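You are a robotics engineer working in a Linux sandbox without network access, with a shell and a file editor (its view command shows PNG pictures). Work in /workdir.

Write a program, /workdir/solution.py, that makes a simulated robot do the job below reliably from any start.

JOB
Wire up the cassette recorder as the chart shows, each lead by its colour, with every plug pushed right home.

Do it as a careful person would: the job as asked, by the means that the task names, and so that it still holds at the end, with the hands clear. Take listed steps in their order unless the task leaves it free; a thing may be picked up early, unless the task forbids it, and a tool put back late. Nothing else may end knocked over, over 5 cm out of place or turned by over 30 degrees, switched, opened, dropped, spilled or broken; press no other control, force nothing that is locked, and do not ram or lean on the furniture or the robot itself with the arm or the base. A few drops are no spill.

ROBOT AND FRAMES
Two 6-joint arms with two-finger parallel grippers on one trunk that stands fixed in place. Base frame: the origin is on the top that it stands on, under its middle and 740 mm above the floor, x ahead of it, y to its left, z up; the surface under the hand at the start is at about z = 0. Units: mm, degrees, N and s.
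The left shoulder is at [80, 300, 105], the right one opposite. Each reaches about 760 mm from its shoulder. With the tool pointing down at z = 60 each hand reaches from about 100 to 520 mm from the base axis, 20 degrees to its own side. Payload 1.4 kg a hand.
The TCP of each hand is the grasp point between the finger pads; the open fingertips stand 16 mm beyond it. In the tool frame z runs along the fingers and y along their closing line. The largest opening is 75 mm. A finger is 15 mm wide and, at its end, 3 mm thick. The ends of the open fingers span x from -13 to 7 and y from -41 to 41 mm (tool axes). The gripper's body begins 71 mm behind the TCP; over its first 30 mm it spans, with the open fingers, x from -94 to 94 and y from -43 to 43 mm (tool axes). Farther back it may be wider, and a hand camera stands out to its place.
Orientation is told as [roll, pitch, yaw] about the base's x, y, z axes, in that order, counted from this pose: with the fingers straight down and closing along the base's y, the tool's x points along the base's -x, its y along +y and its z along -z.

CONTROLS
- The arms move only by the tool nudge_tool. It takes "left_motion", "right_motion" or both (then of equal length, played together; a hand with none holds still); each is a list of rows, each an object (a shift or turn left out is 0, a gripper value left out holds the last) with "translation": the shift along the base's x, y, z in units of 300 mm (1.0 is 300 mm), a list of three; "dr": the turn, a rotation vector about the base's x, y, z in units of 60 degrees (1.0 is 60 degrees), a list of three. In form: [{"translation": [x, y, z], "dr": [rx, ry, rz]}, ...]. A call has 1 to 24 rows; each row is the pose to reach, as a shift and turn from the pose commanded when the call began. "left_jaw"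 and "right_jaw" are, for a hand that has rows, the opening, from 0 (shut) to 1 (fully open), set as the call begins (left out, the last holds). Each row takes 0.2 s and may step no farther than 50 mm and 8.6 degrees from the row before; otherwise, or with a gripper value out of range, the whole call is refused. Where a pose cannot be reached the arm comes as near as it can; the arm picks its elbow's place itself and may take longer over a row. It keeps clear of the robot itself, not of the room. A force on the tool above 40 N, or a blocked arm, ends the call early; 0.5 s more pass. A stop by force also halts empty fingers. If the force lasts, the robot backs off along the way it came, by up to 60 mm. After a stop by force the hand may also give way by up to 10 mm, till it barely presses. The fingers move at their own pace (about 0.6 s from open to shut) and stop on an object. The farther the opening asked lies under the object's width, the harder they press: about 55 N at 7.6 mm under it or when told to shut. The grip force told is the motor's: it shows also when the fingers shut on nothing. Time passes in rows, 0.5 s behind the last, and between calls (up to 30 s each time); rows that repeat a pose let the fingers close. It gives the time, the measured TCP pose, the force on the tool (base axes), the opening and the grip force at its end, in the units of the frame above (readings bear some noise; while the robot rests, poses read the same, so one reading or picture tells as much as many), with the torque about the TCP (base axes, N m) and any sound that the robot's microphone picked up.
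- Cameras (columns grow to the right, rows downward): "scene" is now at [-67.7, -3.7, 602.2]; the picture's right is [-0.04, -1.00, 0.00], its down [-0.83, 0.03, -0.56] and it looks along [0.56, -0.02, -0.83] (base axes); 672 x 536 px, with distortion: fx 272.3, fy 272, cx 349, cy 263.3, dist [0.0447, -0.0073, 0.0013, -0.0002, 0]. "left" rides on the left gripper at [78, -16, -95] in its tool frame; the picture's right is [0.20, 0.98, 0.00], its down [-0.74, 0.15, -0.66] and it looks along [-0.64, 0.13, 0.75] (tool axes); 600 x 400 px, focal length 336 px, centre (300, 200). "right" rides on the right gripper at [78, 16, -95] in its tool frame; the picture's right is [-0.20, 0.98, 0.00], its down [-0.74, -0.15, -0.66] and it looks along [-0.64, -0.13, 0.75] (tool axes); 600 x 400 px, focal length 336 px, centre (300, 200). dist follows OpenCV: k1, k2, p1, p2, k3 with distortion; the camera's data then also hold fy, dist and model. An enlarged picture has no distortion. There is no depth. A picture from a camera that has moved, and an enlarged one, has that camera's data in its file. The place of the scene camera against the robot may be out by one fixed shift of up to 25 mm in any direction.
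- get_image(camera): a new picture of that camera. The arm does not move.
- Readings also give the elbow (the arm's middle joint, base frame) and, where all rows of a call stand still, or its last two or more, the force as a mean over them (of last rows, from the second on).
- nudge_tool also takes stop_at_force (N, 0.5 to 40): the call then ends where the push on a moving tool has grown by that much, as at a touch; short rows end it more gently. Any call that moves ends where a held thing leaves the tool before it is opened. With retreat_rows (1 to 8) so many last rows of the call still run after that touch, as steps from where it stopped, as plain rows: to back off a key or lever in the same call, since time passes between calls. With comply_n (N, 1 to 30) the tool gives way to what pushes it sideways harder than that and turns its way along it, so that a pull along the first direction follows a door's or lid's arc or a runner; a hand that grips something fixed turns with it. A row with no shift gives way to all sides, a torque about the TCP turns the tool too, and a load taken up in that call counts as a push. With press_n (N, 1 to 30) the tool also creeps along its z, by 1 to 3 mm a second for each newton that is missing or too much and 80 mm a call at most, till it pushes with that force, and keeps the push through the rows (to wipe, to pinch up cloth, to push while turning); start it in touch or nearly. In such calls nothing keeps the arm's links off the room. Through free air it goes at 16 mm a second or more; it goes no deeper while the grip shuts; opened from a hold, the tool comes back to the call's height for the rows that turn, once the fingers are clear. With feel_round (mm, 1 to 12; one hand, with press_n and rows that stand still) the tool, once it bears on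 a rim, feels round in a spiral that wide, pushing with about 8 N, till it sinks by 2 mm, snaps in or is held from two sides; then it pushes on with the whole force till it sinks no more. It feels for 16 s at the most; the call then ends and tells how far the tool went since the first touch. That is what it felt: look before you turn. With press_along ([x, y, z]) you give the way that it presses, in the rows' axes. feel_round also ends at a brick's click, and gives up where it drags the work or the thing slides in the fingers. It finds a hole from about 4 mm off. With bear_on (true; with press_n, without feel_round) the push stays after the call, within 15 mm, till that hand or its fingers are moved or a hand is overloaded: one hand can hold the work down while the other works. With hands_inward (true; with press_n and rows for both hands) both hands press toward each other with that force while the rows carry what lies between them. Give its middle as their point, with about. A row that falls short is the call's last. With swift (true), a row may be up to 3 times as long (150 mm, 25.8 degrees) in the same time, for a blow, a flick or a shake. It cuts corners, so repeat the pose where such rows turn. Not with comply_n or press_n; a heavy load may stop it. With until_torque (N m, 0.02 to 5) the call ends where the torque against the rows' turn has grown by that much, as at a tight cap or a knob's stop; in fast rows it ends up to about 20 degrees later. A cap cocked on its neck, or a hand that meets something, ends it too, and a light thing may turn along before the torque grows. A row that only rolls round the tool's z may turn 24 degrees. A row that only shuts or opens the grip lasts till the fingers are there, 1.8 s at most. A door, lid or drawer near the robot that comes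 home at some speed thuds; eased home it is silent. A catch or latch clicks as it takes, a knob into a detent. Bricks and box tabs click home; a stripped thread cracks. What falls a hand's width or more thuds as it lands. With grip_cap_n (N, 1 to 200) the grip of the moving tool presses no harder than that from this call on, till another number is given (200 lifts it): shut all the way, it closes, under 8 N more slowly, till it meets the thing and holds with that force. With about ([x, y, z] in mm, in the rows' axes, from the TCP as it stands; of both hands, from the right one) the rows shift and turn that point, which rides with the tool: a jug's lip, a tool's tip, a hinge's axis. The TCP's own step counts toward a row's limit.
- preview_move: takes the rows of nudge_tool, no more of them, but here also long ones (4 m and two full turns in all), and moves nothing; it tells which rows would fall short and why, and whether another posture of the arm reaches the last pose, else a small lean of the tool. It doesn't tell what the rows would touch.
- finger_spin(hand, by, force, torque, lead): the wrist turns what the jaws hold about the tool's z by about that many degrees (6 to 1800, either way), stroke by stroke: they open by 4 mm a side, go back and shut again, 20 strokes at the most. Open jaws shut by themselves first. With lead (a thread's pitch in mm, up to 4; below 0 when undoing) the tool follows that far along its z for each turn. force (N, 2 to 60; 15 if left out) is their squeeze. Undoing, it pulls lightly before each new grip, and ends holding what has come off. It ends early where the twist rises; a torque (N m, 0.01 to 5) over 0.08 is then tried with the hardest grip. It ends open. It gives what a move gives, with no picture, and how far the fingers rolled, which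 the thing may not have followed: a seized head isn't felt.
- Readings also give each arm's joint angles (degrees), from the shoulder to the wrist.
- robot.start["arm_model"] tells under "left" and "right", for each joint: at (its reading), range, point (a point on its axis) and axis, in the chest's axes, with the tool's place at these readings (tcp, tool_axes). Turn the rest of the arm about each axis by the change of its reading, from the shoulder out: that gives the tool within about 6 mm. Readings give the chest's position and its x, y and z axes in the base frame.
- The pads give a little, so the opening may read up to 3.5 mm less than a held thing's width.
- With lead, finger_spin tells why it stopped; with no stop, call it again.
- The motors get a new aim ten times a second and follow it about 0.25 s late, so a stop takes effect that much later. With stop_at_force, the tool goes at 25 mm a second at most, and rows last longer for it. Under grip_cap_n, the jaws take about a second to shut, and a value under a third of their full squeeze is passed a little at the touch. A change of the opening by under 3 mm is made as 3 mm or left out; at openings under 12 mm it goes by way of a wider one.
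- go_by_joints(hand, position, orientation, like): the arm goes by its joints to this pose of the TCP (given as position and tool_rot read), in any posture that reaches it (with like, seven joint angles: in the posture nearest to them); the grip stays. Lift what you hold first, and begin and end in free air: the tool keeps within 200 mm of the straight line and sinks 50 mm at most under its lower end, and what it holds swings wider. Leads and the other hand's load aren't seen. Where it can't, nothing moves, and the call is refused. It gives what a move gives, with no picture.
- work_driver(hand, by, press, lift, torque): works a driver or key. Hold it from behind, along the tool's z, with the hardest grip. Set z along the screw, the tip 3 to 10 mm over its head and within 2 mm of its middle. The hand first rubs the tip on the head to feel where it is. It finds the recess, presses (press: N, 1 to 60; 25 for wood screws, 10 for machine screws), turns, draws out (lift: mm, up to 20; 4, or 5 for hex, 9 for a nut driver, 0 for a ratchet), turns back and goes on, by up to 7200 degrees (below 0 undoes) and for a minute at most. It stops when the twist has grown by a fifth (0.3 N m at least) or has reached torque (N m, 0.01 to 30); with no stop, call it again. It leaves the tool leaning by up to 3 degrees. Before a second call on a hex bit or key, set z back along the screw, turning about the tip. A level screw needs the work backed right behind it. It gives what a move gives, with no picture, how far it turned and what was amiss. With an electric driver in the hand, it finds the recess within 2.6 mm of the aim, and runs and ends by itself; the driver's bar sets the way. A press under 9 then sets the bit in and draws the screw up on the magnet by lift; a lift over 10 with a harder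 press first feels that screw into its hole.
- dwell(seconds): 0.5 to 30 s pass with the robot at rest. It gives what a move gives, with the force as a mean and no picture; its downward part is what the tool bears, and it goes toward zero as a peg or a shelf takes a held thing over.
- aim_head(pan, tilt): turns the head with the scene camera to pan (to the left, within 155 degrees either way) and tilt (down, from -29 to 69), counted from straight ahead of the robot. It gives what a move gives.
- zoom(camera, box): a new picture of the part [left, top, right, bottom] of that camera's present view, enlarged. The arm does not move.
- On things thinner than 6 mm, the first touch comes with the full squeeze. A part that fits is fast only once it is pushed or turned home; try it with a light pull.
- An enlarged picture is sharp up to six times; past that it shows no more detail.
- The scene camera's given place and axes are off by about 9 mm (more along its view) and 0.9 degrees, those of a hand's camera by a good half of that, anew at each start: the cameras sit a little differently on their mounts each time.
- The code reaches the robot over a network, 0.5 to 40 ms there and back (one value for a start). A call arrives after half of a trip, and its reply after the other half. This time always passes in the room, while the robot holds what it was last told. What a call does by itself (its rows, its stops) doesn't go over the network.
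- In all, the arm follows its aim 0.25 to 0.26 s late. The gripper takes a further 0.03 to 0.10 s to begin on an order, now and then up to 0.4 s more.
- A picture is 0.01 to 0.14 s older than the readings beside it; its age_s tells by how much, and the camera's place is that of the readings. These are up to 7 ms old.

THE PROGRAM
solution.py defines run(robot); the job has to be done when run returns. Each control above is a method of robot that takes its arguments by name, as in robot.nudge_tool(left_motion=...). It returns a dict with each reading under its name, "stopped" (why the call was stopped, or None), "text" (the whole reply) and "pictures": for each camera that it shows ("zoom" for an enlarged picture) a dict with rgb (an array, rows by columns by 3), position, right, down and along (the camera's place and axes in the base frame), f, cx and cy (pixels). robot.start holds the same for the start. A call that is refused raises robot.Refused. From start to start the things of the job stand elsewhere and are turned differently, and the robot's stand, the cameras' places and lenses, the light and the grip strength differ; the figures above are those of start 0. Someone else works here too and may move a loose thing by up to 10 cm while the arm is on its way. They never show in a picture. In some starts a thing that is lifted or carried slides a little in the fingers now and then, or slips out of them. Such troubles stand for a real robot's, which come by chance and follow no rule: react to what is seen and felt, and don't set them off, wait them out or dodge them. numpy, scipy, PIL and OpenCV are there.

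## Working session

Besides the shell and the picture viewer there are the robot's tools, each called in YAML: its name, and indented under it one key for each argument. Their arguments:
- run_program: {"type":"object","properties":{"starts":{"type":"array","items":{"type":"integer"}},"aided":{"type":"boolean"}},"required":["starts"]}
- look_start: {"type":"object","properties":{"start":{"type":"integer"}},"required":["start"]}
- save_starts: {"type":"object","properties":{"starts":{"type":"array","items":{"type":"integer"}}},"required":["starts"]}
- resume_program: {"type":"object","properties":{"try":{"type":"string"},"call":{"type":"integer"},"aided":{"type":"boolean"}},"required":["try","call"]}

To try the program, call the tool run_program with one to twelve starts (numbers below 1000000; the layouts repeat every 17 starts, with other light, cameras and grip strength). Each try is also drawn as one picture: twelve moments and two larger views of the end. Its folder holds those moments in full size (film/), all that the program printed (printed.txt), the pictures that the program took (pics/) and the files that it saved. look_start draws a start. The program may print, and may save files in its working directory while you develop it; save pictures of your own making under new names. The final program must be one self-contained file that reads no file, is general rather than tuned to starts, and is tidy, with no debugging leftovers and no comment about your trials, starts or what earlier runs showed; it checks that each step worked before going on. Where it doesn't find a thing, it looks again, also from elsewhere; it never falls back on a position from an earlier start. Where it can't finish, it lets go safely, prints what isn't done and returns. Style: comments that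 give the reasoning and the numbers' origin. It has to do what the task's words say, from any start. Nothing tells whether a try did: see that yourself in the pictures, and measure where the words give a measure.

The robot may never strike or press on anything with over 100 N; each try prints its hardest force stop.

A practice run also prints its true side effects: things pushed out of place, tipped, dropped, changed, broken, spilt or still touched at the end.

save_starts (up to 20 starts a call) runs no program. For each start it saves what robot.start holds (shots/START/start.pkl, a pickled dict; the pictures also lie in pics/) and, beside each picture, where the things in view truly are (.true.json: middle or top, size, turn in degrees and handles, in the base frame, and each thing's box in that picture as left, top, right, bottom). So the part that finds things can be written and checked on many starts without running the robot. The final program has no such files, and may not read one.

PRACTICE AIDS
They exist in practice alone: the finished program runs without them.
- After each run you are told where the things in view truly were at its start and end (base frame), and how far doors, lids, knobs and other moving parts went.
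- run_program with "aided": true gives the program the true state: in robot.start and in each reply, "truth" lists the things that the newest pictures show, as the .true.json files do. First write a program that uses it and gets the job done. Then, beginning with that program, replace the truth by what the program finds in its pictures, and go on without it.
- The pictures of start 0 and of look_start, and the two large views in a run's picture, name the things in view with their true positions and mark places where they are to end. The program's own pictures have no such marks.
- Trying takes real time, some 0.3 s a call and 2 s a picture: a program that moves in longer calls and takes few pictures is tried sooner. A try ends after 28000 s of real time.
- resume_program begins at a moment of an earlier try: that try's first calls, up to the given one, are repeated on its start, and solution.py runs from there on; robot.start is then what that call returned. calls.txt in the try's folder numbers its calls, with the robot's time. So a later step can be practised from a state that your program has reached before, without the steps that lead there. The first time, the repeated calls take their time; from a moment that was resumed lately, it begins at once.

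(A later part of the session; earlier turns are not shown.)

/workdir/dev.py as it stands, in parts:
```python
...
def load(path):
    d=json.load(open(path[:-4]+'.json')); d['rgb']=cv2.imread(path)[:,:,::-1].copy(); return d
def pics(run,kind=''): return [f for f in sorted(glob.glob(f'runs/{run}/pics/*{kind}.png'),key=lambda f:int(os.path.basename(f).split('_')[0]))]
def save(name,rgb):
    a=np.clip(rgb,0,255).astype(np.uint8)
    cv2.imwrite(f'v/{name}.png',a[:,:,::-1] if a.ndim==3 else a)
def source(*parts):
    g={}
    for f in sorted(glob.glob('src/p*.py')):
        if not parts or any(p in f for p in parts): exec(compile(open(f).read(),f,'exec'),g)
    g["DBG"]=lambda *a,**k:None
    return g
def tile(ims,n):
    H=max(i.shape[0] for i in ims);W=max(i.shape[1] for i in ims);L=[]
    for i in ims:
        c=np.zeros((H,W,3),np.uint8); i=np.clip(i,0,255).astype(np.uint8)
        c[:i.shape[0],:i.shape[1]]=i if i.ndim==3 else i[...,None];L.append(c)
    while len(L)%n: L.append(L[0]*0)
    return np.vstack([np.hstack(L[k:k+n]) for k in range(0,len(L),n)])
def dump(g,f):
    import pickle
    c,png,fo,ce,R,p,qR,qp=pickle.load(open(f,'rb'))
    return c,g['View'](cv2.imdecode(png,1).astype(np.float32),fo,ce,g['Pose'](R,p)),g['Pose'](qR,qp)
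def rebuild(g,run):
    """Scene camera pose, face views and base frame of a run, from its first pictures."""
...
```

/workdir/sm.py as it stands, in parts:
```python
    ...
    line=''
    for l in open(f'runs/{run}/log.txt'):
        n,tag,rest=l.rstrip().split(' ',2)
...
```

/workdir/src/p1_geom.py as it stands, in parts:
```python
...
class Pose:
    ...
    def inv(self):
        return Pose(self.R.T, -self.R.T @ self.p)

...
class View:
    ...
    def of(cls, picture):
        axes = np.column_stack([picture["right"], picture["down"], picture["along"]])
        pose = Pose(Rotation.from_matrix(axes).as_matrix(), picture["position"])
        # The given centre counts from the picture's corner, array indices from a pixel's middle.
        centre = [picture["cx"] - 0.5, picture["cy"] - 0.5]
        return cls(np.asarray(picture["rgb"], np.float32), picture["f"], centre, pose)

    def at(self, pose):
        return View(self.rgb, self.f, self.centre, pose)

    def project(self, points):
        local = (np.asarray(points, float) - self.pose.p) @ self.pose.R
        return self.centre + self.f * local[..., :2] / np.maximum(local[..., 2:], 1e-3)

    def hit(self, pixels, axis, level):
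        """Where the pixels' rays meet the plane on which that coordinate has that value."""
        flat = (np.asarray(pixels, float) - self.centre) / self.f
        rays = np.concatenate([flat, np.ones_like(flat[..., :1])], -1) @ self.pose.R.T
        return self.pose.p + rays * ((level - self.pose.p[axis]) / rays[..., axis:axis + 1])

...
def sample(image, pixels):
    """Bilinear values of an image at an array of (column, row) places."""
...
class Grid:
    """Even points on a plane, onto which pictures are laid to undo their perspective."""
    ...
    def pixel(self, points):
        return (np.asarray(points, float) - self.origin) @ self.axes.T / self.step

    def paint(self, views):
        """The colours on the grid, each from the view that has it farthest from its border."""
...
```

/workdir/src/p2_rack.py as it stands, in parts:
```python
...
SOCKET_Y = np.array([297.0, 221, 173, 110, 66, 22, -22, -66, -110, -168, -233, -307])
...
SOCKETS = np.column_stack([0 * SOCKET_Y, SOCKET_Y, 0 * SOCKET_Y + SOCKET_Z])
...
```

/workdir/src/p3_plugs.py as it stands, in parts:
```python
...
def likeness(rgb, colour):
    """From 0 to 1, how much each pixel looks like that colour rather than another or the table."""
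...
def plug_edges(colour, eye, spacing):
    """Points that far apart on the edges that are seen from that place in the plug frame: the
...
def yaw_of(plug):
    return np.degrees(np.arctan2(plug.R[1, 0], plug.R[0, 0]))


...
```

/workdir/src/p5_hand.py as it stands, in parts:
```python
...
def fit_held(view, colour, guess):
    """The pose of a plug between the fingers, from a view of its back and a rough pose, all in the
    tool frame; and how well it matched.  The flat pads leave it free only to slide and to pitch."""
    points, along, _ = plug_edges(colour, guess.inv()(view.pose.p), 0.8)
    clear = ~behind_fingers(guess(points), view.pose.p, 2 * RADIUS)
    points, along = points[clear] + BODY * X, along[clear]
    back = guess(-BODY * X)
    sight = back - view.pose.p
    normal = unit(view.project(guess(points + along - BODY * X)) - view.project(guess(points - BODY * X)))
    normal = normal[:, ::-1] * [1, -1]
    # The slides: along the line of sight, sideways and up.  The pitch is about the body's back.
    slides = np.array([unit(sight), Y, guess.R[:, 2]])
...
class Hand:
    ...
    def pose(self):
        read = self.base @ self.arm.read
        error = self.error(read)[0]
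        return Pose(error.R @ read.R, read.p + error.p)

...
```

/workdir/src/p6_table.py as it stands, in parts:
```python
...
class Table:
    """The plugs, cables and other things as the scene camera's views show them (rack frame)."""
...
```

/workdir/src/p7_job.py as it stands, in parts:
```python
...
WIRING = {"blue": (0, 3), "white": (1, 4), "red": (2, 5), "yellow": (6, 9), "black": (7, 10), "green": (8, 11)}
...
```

View /workdir/v/a.png

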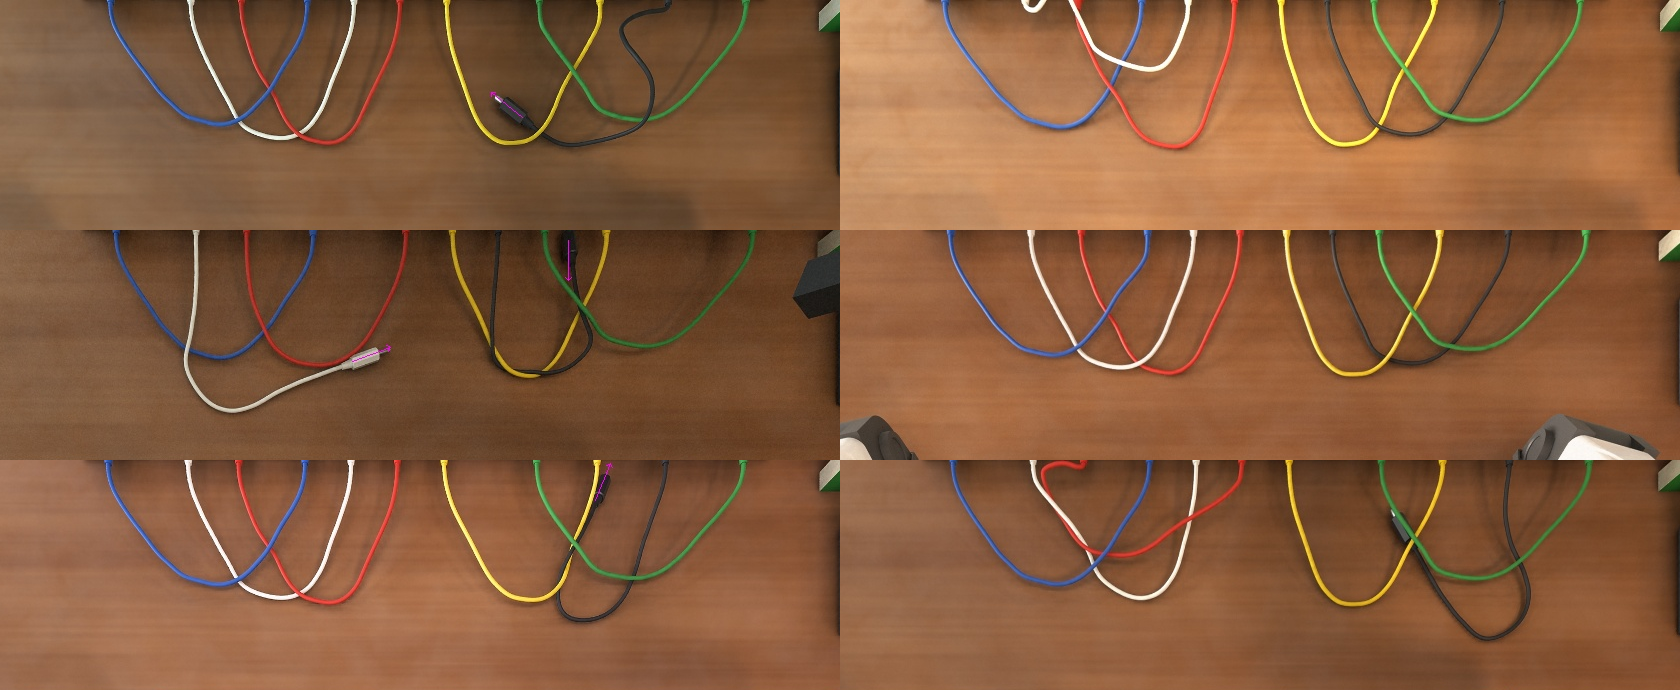

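```bash
cd /workdir && cat >> dev.py <<'E'
def overlay(g,view,colour,pose,size=400,half=32,centre=None):
    c=pose(-14*g['X']) if centre is None else centre
    v=g['crop'](view,c,half); k=size/v.rgb.shape[0]
    im=cv2.resize(np.clip(v.rgb,0,255).astype(np.uint8),(size,size),interpolation=cv2.INTER_CUBIC)
    pts,_,kind=g['plug_edges'](colour,pose.inv()(view.pose.p),1.5)
    for p in (v.project(pose(pts))+.5)*k: cv2.circle(im,tuple(int(x) for x in p),1,(255,0,255),-1)
    return im
def label(im,t):
    cv2.putText(im,t,(3,14),0,.5,(255,255,255),1); return im
def logof(run,tag):
    return [(int(l.split()[0]),l.split(' ',2)[2].strip()) for l in open(f'runs/{run}/log.txt') if l.split()[1]==tag]
E
cat > t.py <<'E'
from dev import *
g=source(); globals().update({k:v for k,v in g.items() if not k.startswith('__')})
ims=[]
for s in (0,3,7,9,12):
    run=f'017_start{s}'
    for n,t in logof(run,'near'):
        if float(t.split()[-1][:-1])<0.3:
            c,v,q=dump(g,f'runs/{run}/d{n:04d}_near.pkl')
            ims.append(label(overlay(g,v,c,q,330,26),f'{s}:{n} {c} {t.split()[-1]}'))
print(len(ims))
save('a',tile(ims[0:4]+ims[5:7]+ims[11:15]+ims[18:24]+ims[-4:],5))
E
python3 t.py
```

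```text
33
```

View /workdir/v/a.png

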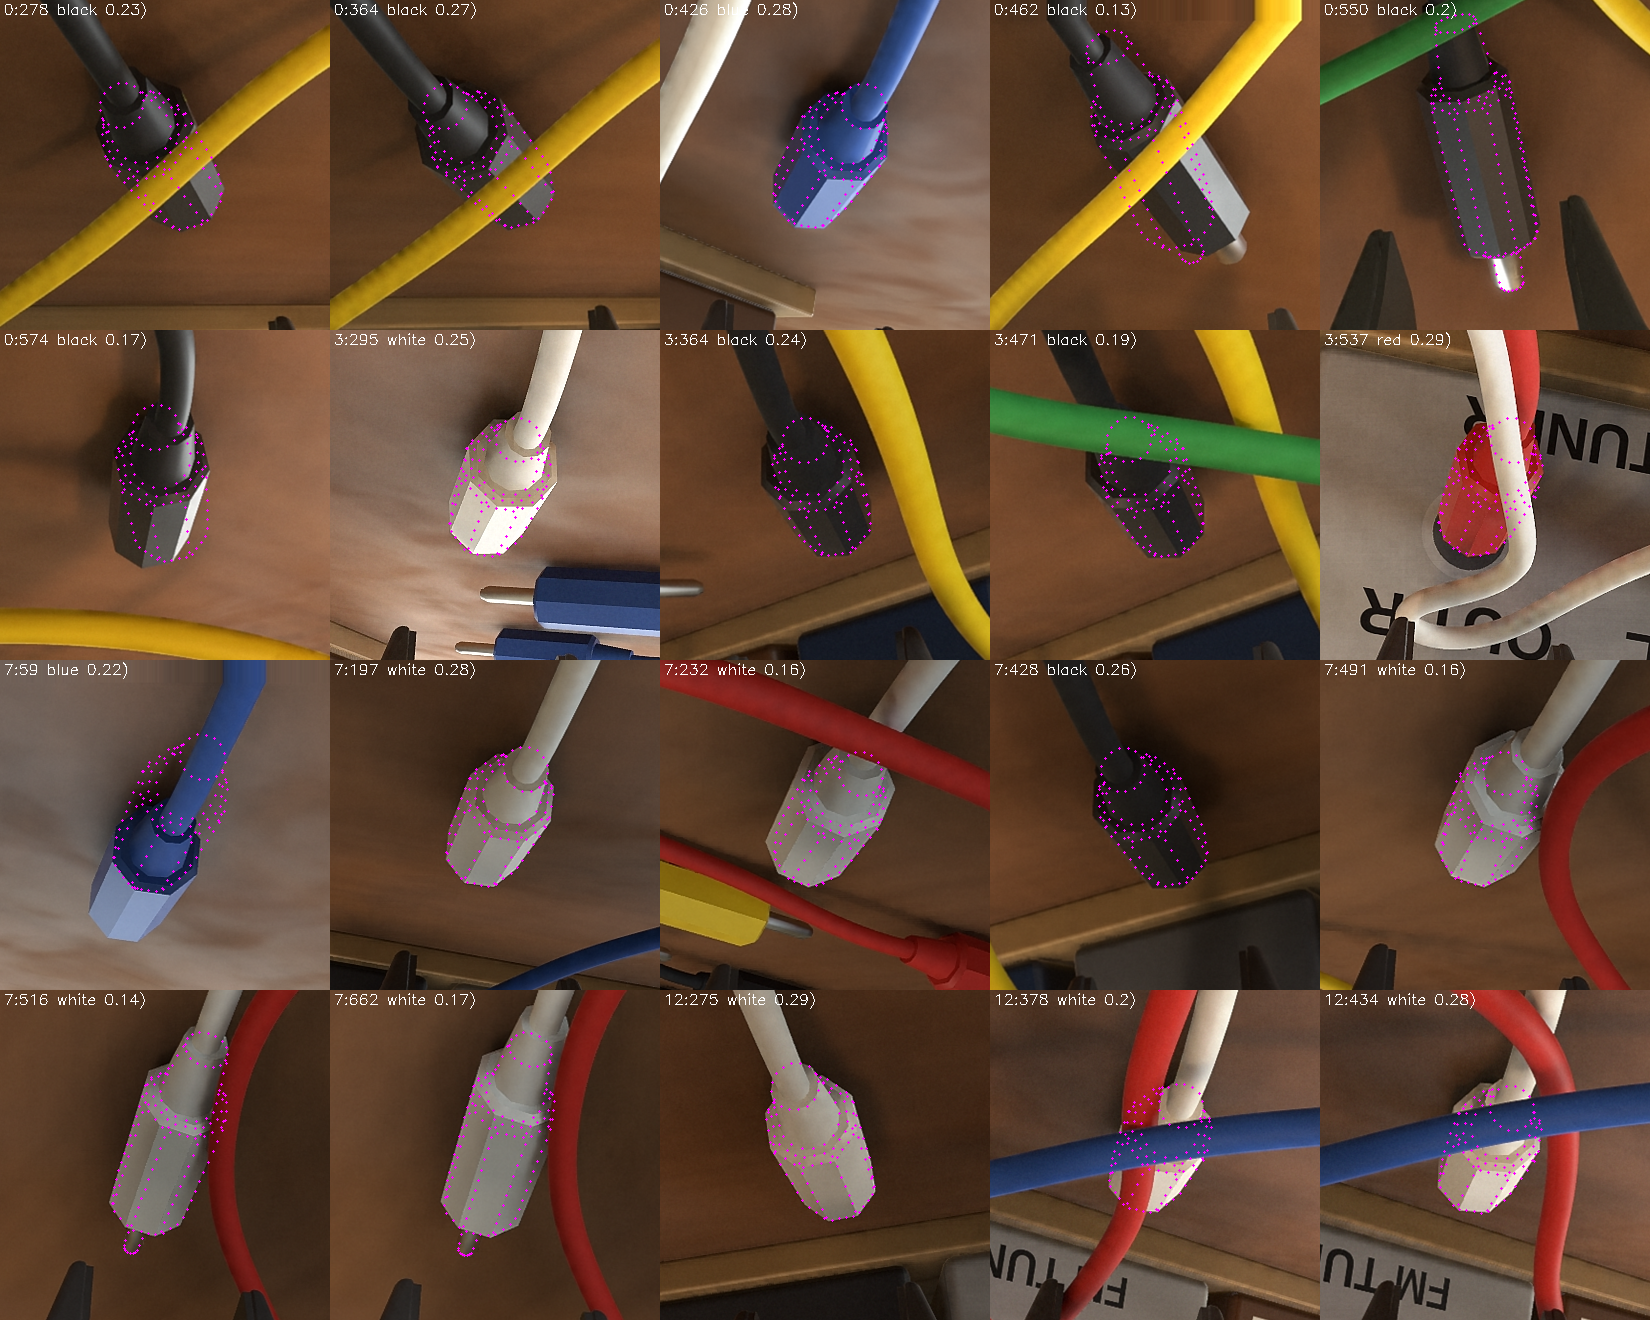

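```bash
cd /workdir && cat > t.py <<'E'
from dev import *
import re
g=source(); globals().update({k:v for k,v in g.items() if not k.startswith('__')})
ims=[]
for s,lo,hi in ((0,164,180),(0,274,300),(0,481,500),(3,204,230),(3,387,405),(3,494,533),(3,533,566),(7,89,127),(7,127,193),(12,374,390),(12,430,468)):
    run=f'017_start{s}'
    for n,t in [x for x in logof(run,'held') if lo<x[0]<hi][:2]:
        c,v,q=dump(g,f'runs/{run}/d{n:04d}_held.pkl')
        im=np.clip(v.rgb,0,255).astype(np.uint8); k=400/im.shape[1]
        im=cv2.resize(im,None,fx=k,fy=k,interpolation=cv2.INTER_AREA)
        pts,_,kind=plug_edges(c,q.inv()(v.pose.p),1.5)
        for p in (v.project(q(pts))+.5)*k: cv2.circle(im,tuple(int(x) for x in p),1,(255,0,255),-1)
        ims.append(label(im,f'{s}:{n} '+re.sub(r'[()\[\], ]+',' ',t)))
print(len(ims))
save('a',tile(ims[:20],4))
E
python3 t.py
```

```text
21
```

View /workdir/v/a.png

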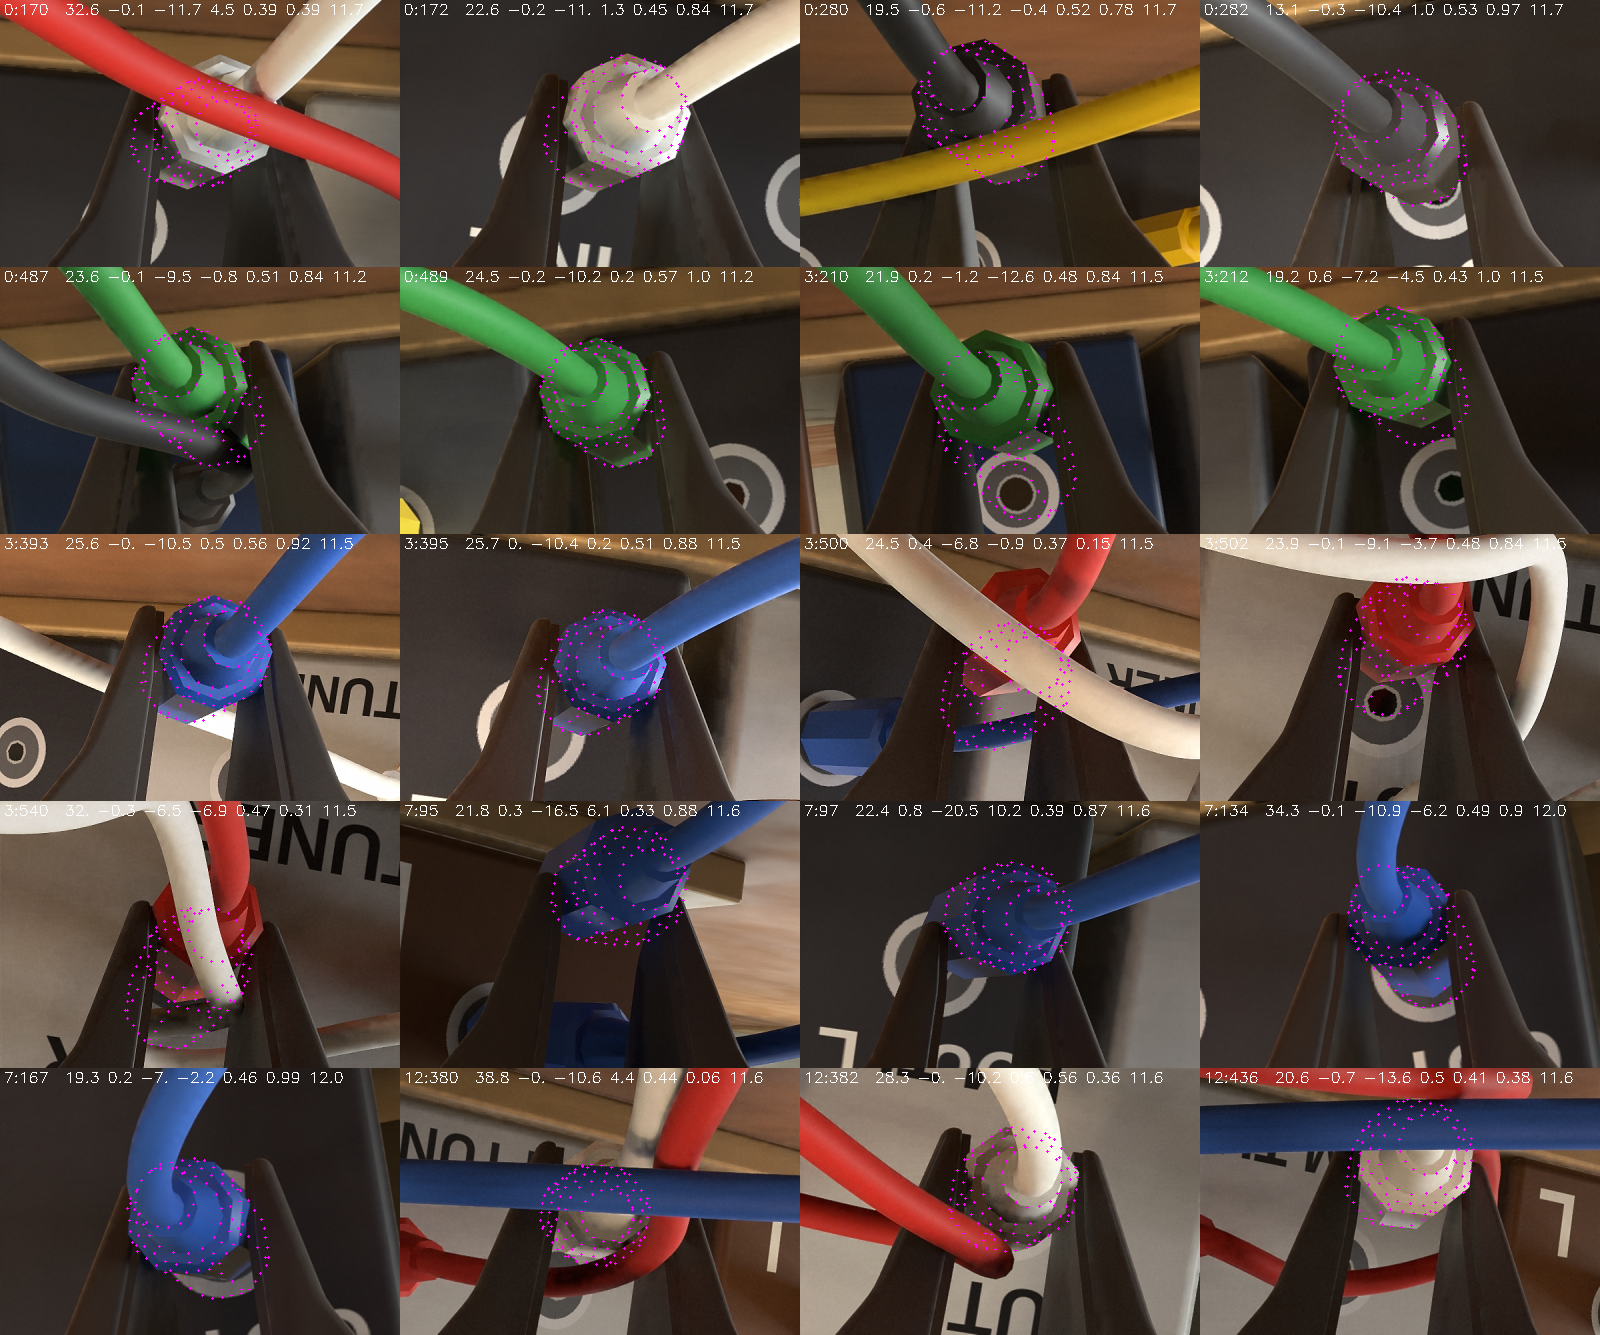

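```bash
cd /workdir && cat >> dev.py <<'E'
def surveys(g,run):
    """Lists of the four survey views of each step, and the log number of each."""
    cam,_,base=rebuild(g,run); View=g['View']
    fs=pics(run,'zoom'); S=[]
    for f in fs:
        d=json.load(open(f[:-4]+'.json'))
        if d['position'][2]>500: S.append(f)
    S=S[6:]
    ns=[n for n,t in logof(run,'table')]
    return cam,[(n,S[4*i:4*i+4]) for i,n in enumerate(ns)]
def sviews(g,cam,fs): return [g['View'].of(load(f)).at(cam.pose) for f in fs]
E
cat > t.py <<'E'
from dev import *
import pickle,sys
g=source(); globals().update({k:v for k,v in g.items() if not k.startswith('__')})
for s in sys.argv[1:]:
    run=f'017_start{s}'
    cam,S=surveys(g,run); out=[]
    for n,fs in S:
        T=Table(sviews(g,cam,fs),WIRING)
        out.append((n,T.gaps,{c:[(*p.p[:2],yaw_of(p)) for p in P] for c,P in T.loose.items()}))
    pickle.dump(out,open(f'v/T{s}.pkl','wb'))
E
(python3 t.py 0 3 7 & python3 t.py 4 9 12; wait); cat > t2.py <<'E'
import pickle,numpy as np
np.set_printoptions(precision=0,suppress=True,linewidth=200)
SY=np.array([297.0, 221, 173, 110, 66, 22, -22, -66, -110, -168, -233, -307])
W={"blue": (0, 3), "white": (1, 4), "red": (2, 5), "yellow": (6, 9), "black": (7, 10), "green": (8, 11)}
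rows=[]
for s in (0,3,7,4,9,12):
    T=pickle.load(open(f'v/T{s}.pkl','rb'))
    for (n,g0,l0),(m,g1,l1) in zip(T,T[1:]):
        for c,S in W.items():
            if len(l0[c])==2 and len(l1[c])==1 and any(k in g1 for k in S):
                k=[k for k in S if k in g1][0]; sg=1 if k==S[0] else -1   # sg: +1 left plug moved
                a,b=sorted(l0[c],key=lambda p:-sg*p[1]); e=l1[c][0]
                # mirrored so that the moved plug is the left one; relative to the socket
                f=lambda p:np.array([p[0],sg*(p[1]-SY[k]),sg*p[2]])
                rows.append(np.r_[f(a),f(b),f(e)]); print(s,c[:3],k,f(a),f(b),f(e),f(e)-f(b))
R=np.array(rows); A=np.c_[np.ones(len(R)),R[:,0],R[:,1],R[:,2]]
for j in range(3):
    y=R[:,6+j]-R[:,3+j]; w=np.linalg.lstsq(A,y,rcond=None)[0]; print(np.round(w,2).tolist(),(A@w-y).std(),y.std())
E
python3 t2.py
```

```text
0 red 5 [-78.   2.  -6.] [-83. -58.  -6.] [-70. -78. -26.] [ 14. -20. -20.]
0 yel 6 [-75.  -4.  10.] [-65. -63.  10.] [-54. -77. -18.] [ 10. -15. -28.]
0 whi 1 [-77. -19.  14.] [-62. -78.  14.] [-55. -89. -21.] [  7. -11. -36.]
0 bla 10 [-104.  -38.    7.] [-97. -98.   7.] [ -91. -113.  -42.] [  6. -15. -49.]
0 gre 11 [-47.  -5. -21.] [-69. -61. -21.] [-62. -70. -21.] [ 7. -9.  0.]
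0 blu 3 [ -86. -132.  -22.] [ -62. -144.    4.] [ -65. -151.  -41.] [ -3.  -7. -45.]
3 red 5 [-84.  14.  -4.] [-88. -46.  -4.] [-65. -74. -22.] [ 23. -27. -18.]
3 yel 6 [-78. -12.  -4.] [-83. -72.  -4.] [-66. -93. -27.] [ 17. -21. -23.]
3 gre 11 [-105.   26.    9.] [-96. -33.   9.] [-61. -66. -18.] [ 35. -33. -27.]
3 bla 7 [-66. -63.   9.] [ -57. -122.    7.] [ -55. -129.  -32.] [  2.  -7. -39.]
3 whi 4 [-134.  -44.   10.] [-123. -104.   10.] [-116. -123.  -55.] [  8. -19. -64.]
3 blu 0 [-64.   3.  -5.] [-104.  -58.   -6.] [-88. -86. -34.] [ 16. -28. -28.]
7 gre 11 [-83.   2.  38.] [-46. -46.  38.] [-34. -55.   1.] [ 11.  -9. -37.]
7 blu 0 [-99.  47.  38.] [-62.  -1.  38.] [-28.  -7.  26.] [ 34.  -7. -11.]
7 whi 1 [-126.  -93.    1.] [-126. -153.    1.] [-133. -178.  -61.] [ -7. -24. -62.]
7 bla 7 [-33. -22.  -3.] [-35. -82.  -2.] [-34. -85. -12.] [ 1. -4. -9.]
7 red 5 [-41.  12.  -2.] [-42. -46.   1.] [-36. -49.   7.] [ 6. -3.  6.]
7 yel 6 [-110.   19.    2.] [-108.  -41.    2.] [-79. -83. -36.] [ 29. -42. -38.]
4 red 5 [-94.  -4.  11.] [-82. -63.  10.] [-69. -82. -25.] [ 13. -19. -36.]
4 bla 10 [-41. -45.   6.] [ -35. -105.    6.] [ -33. -110.  -18.] [  2.  -5. -24.]
4 whi 4 [-82. -61.   8.] [ -73. -120.    8.] [ -69. -128.  -37.] [  3.  -8. -45.]
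4 yel 6 [-104.    4.   14.] [-90. -56.  13.] [-69. -82. -29.] [ 21. -27. -42.]
4 blu 0 [-62. -10.  -8.] [-119.  -89.  -21.] [-116. -106.  -53.] [  4. -17. -31.]
4 gre 8 [ -39. -148.   -0.] [ -40. -208.   -1.] [ -49. -205.  -52.] [ -9.   4. -51.]
9 red 5 [-52.  13.  -5.] [-57. -47.  -5.] [-47. -57.  -7.] [10. -9. -2.]
9 yel 6 [-101.   -7.   12.] [-94. -64.  11.] [-65. -85. -14.] [ 28. -21. -25.]
9 whi 1 [-90. -33.  23.] [-67. -88.  23.] [ -59. -100.  -25.] [  9. -12. -49.]
9 blu 0 [-49.  52.  -3.] [-53.  -8.  -3.] [-29. -13.  21.] [24. -5. 25.]
9 gre 8 [-108. -133.   10.] [ -90. -204.    1.] [ -93. -206.  -63.] [ -4.  -1. -64.]
12 red 5 [-68.   4.   6.] [-62. -56.   6.] [-51. -68. -12.] [ 11. -12. -18.]
12 yel 6 [-47.  -6.   5.] [-41. -65.   6.] [-38. -72.  -8.] [  4.  -7. -14.]
12 blu 0 [-61.   9.   7.] [-54. -51.   6.] [-45. -61.  -8.] [ 10. -10. -14.]
12 gre 11 [-62.   7.  21.] [-41. -50.  18.] [-34. -56.  -1.] [  6.  -6. -19.]
12 bla 10 [-94. -28.  12.] [-75. -83.   7.] [-69. -95. -26.] [  6. -12. -32.]
12 whi 4 [-54. -54.  -5.] [ -60. -114.   -5.] [ -57. -120.  -30.] [  3.  -6. -25.]
[1.97, -0.16, 0.19, -0.04] 5.510514168659575 10.594261171918793
[5.74, 0.31, -0.12, 0.35] 5.417261940934269 9.751055293005518
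[9.73, 0.39, 0.28, -0.31] 7.382448342897835 19.40879404197536
```

```bash
cd /workdir && cat > t.py <<'E'
from dev import *
import pickle,sys
g=source(); globals().update({k:v for k,v in g.items() if not k.startswith('__')})
t=np.linspace(0,1,60)[:,None]
def bow(s0,s1,b,c,h):
    a,e=SOCKETS[s0]-38*X,SOCKETS[s1]-38*X
    K=[a,a-b*X-c*Y,e-b*X+c*Y,e]
    P=sum(w*t**k*(1-t)**(3-k)*K[k] for k,w in enumerate((1,3,3,1)))
    P[:,2]=38-h*((-38-P[:,0])/(0.75*b))**1.3
    return P
ims=[]
for s in (4,9):
    cam,S=surveys(g,f'017_start{s}'); V=sviews(g,cam,S[-1][1])
    G=Grid([20,400,8],-Y,-X,(800,220),0.5); im=G.paint(V)[0]
    for c,(s0,s1) in WIRING.items():
        L=likeness(im,c); D=ndimage.distance_transform_edt(L<0.6).astype(np.float32)-ndimage.distance_transform_edt(L>0.6).astype(np.float32)
        h={'blue':26,'green':22}.get(c,33)
        px=lambda x:G.pixel(V[0].hit(V[0].project(bow(s0,s1,*x,h)),2,8))
        r=minimize(lambda x:sample(D,px(x)).mean(),[140,20],method='Nelder-Mead',options={'initial_simplex':[[140,20],[160,20],[140,35]]})
        P=bow(s0,s1,*r.x,h); d=np.linalg.norm(np.diff(P,axis=0),axis=1)
        print(s,c,SOCKET_Y[s0]-SOCKET_Y[s1],r.x,round(r.fun,1),'len',d.sum().round(),'mean',(P[1:]*d[:,None]).sum(0)/d.sum())
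        for p in px(r.x): cv2.circle(im,tuple(int(x) for x in p),1,(255,0,255),-1)
    ims.append(im)
save('a',np.vstack(ims))
E
python3 t.py
```

```text
4 blue 187.0 [133.76  33.12] 3.1 len 300.0 mean [-99.18 201.98  23.56]
4 white 155.0 [147.57  26.19] -2.2 len 298.0 mean [-102.8   142.27   20.55]
4 red 151.0 [153.72  32.43] -0.7 len 301.0 mean [-104.28   96.28   20.93]
4 yellow 146.0 [156.81  31.65] -2.1 len 302.0 mean [-105.12  -96.18   21.08]
4 black 167.0 [141.69  31.42] -0.4 len 298.0 mean [-100.99 -150.85   20.28]
4 green 197.0 [128.86  44.84] -0.7 len 298.0 mean [ -96.94 -210.12   25.78]
9 blue 187.0 [133.66  42.9 ] -1.6 len 297.0 mean [-98.33 201.96  23.78]
9 white 155.0 [148.51  26.51] -2.0 len 300.0 mean [-103.13  142.26   20.57]
9 red 151.0 [152.9   30.16] -1.5 len 301.0 mean [-104.17   96.29   20.85]
9 yellow 146.0 [146.6   28.26] 4.9 len 290.0 mean [-101.59  -96.17   20.8 ]
9 black 167.0 [173.42 251.25] 22.0 len 369.0 mean [ -99.76 -152.34   24.41]
9 green 197.0 [128.62  46.54] -1.5 len 297.0 mean [ -96.7  -210.13   25.81]
```

View /workdir/v/a.png

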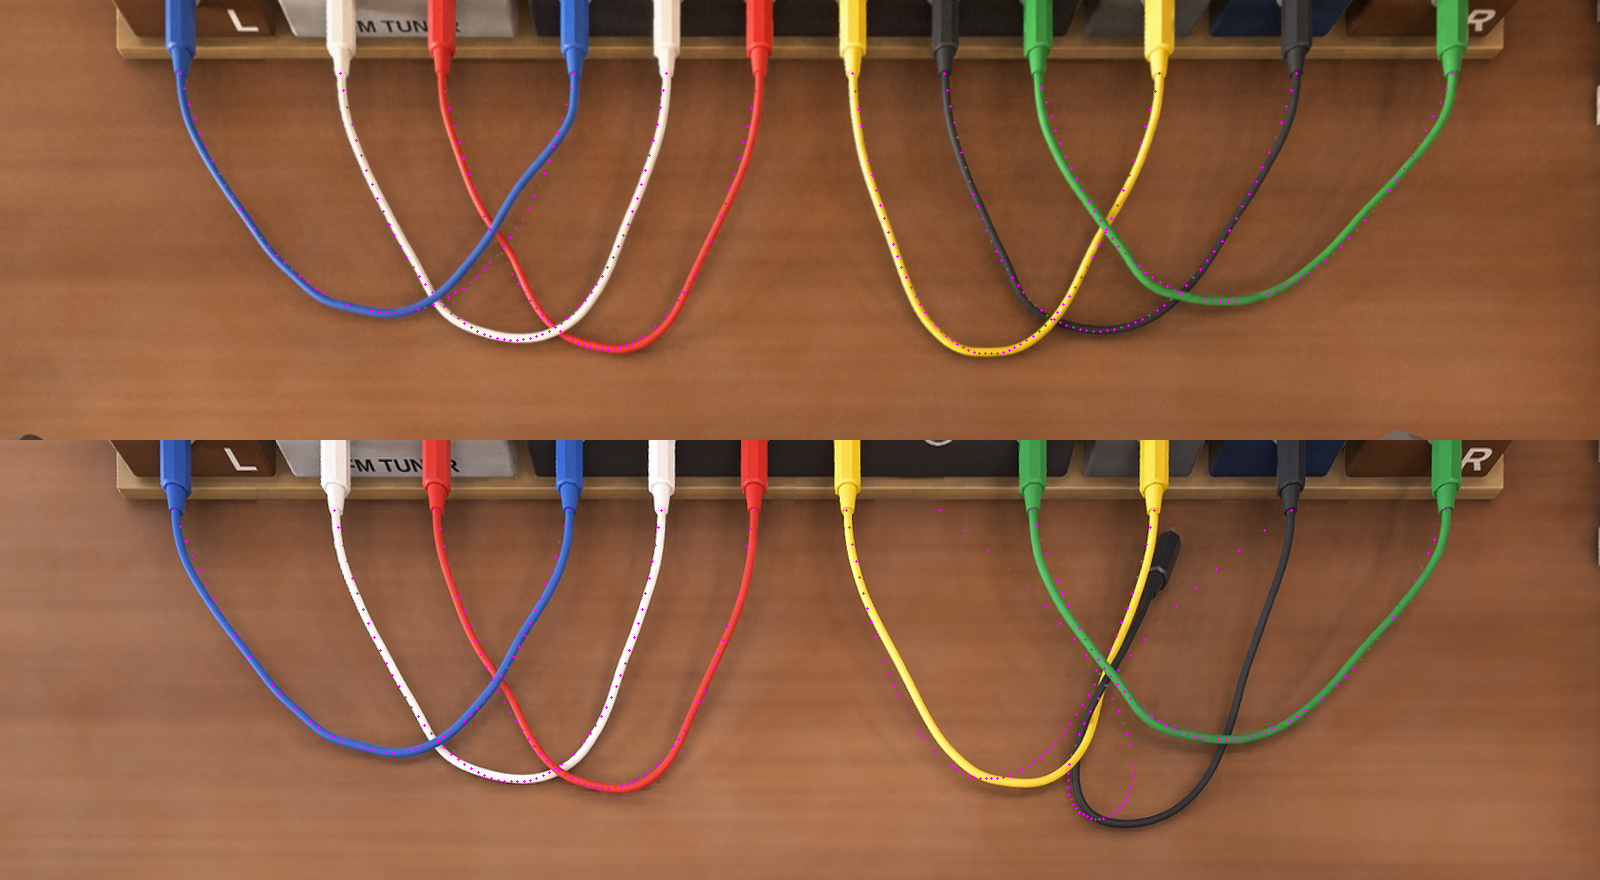

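```bash
cd /workdir && cat > t.py <<'E'
from dev import *
import pickle,sys
g=source(); globals().update({k:v for k,v in g.items() if not k.startswith('__')})
ims=[]
for s,n,c,y in ((12,499,'black',-130),(12,339,'black',-130),(7,486,'black',-150),(7,424,'black',-150),(0,521,'black',-112),(12,374,'white',186),(3,494,'red',101),(9,441,'black',-186)):
    cam,S=surveys(g,f'017_start{s}'); V=sviews(g,cam,dict(S)[n])
    G=Grid([10,y+60,8],-Y,-X,(120,150),0.6); im=G.paint(V)[0]
    L=likeness(im,c)
    ims.append(np.hstack([label(np.clip(im*1.3,0,255).astype(np.uint8),f'{s}:{n}'),np.dstack([L*255]*3)]))
save('a',tile(ims,4))
E
python3 t.py; grep lying runs/017_start12/log.txt | grep black | tail -7;  grep lying runs/017_start7/log.txt | grep black | tail -9
```

```text
301 lying (black, 1, [((1.2), 0.22)])
335 lying (black, 1, [((1.19), 0.18)])
370 lying (black, 1, [((0.89), 0.13)])
426 lying (black, 1, [((0.87), 0.17)])
464 lying (black, 1, [((0.87), 0.18)])
495 lying (black, 1, [((0.87), 0.13)])
514 lying (black, 1, [((0.9), 0.1)])
447 lying (black, 1, [((1.24), 0.18)])
482 lying (black, 1, [((1.26), 0.17)])
506 lying (black, 1, [((1.27), 0.18)])
531 lying (black, 1, [((1.26), 0.18)])
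555 lying (black, 1, [((1.25), 0.18)])
579 lying (black, 1, [((1.26), 0.18)])
604 lying (black, 1, [((1.26), 0.18)])
628 lying (black, 1, [((1.26), 0.18)])
652 lying (black, 1, [((1.24), 0.19)])
```

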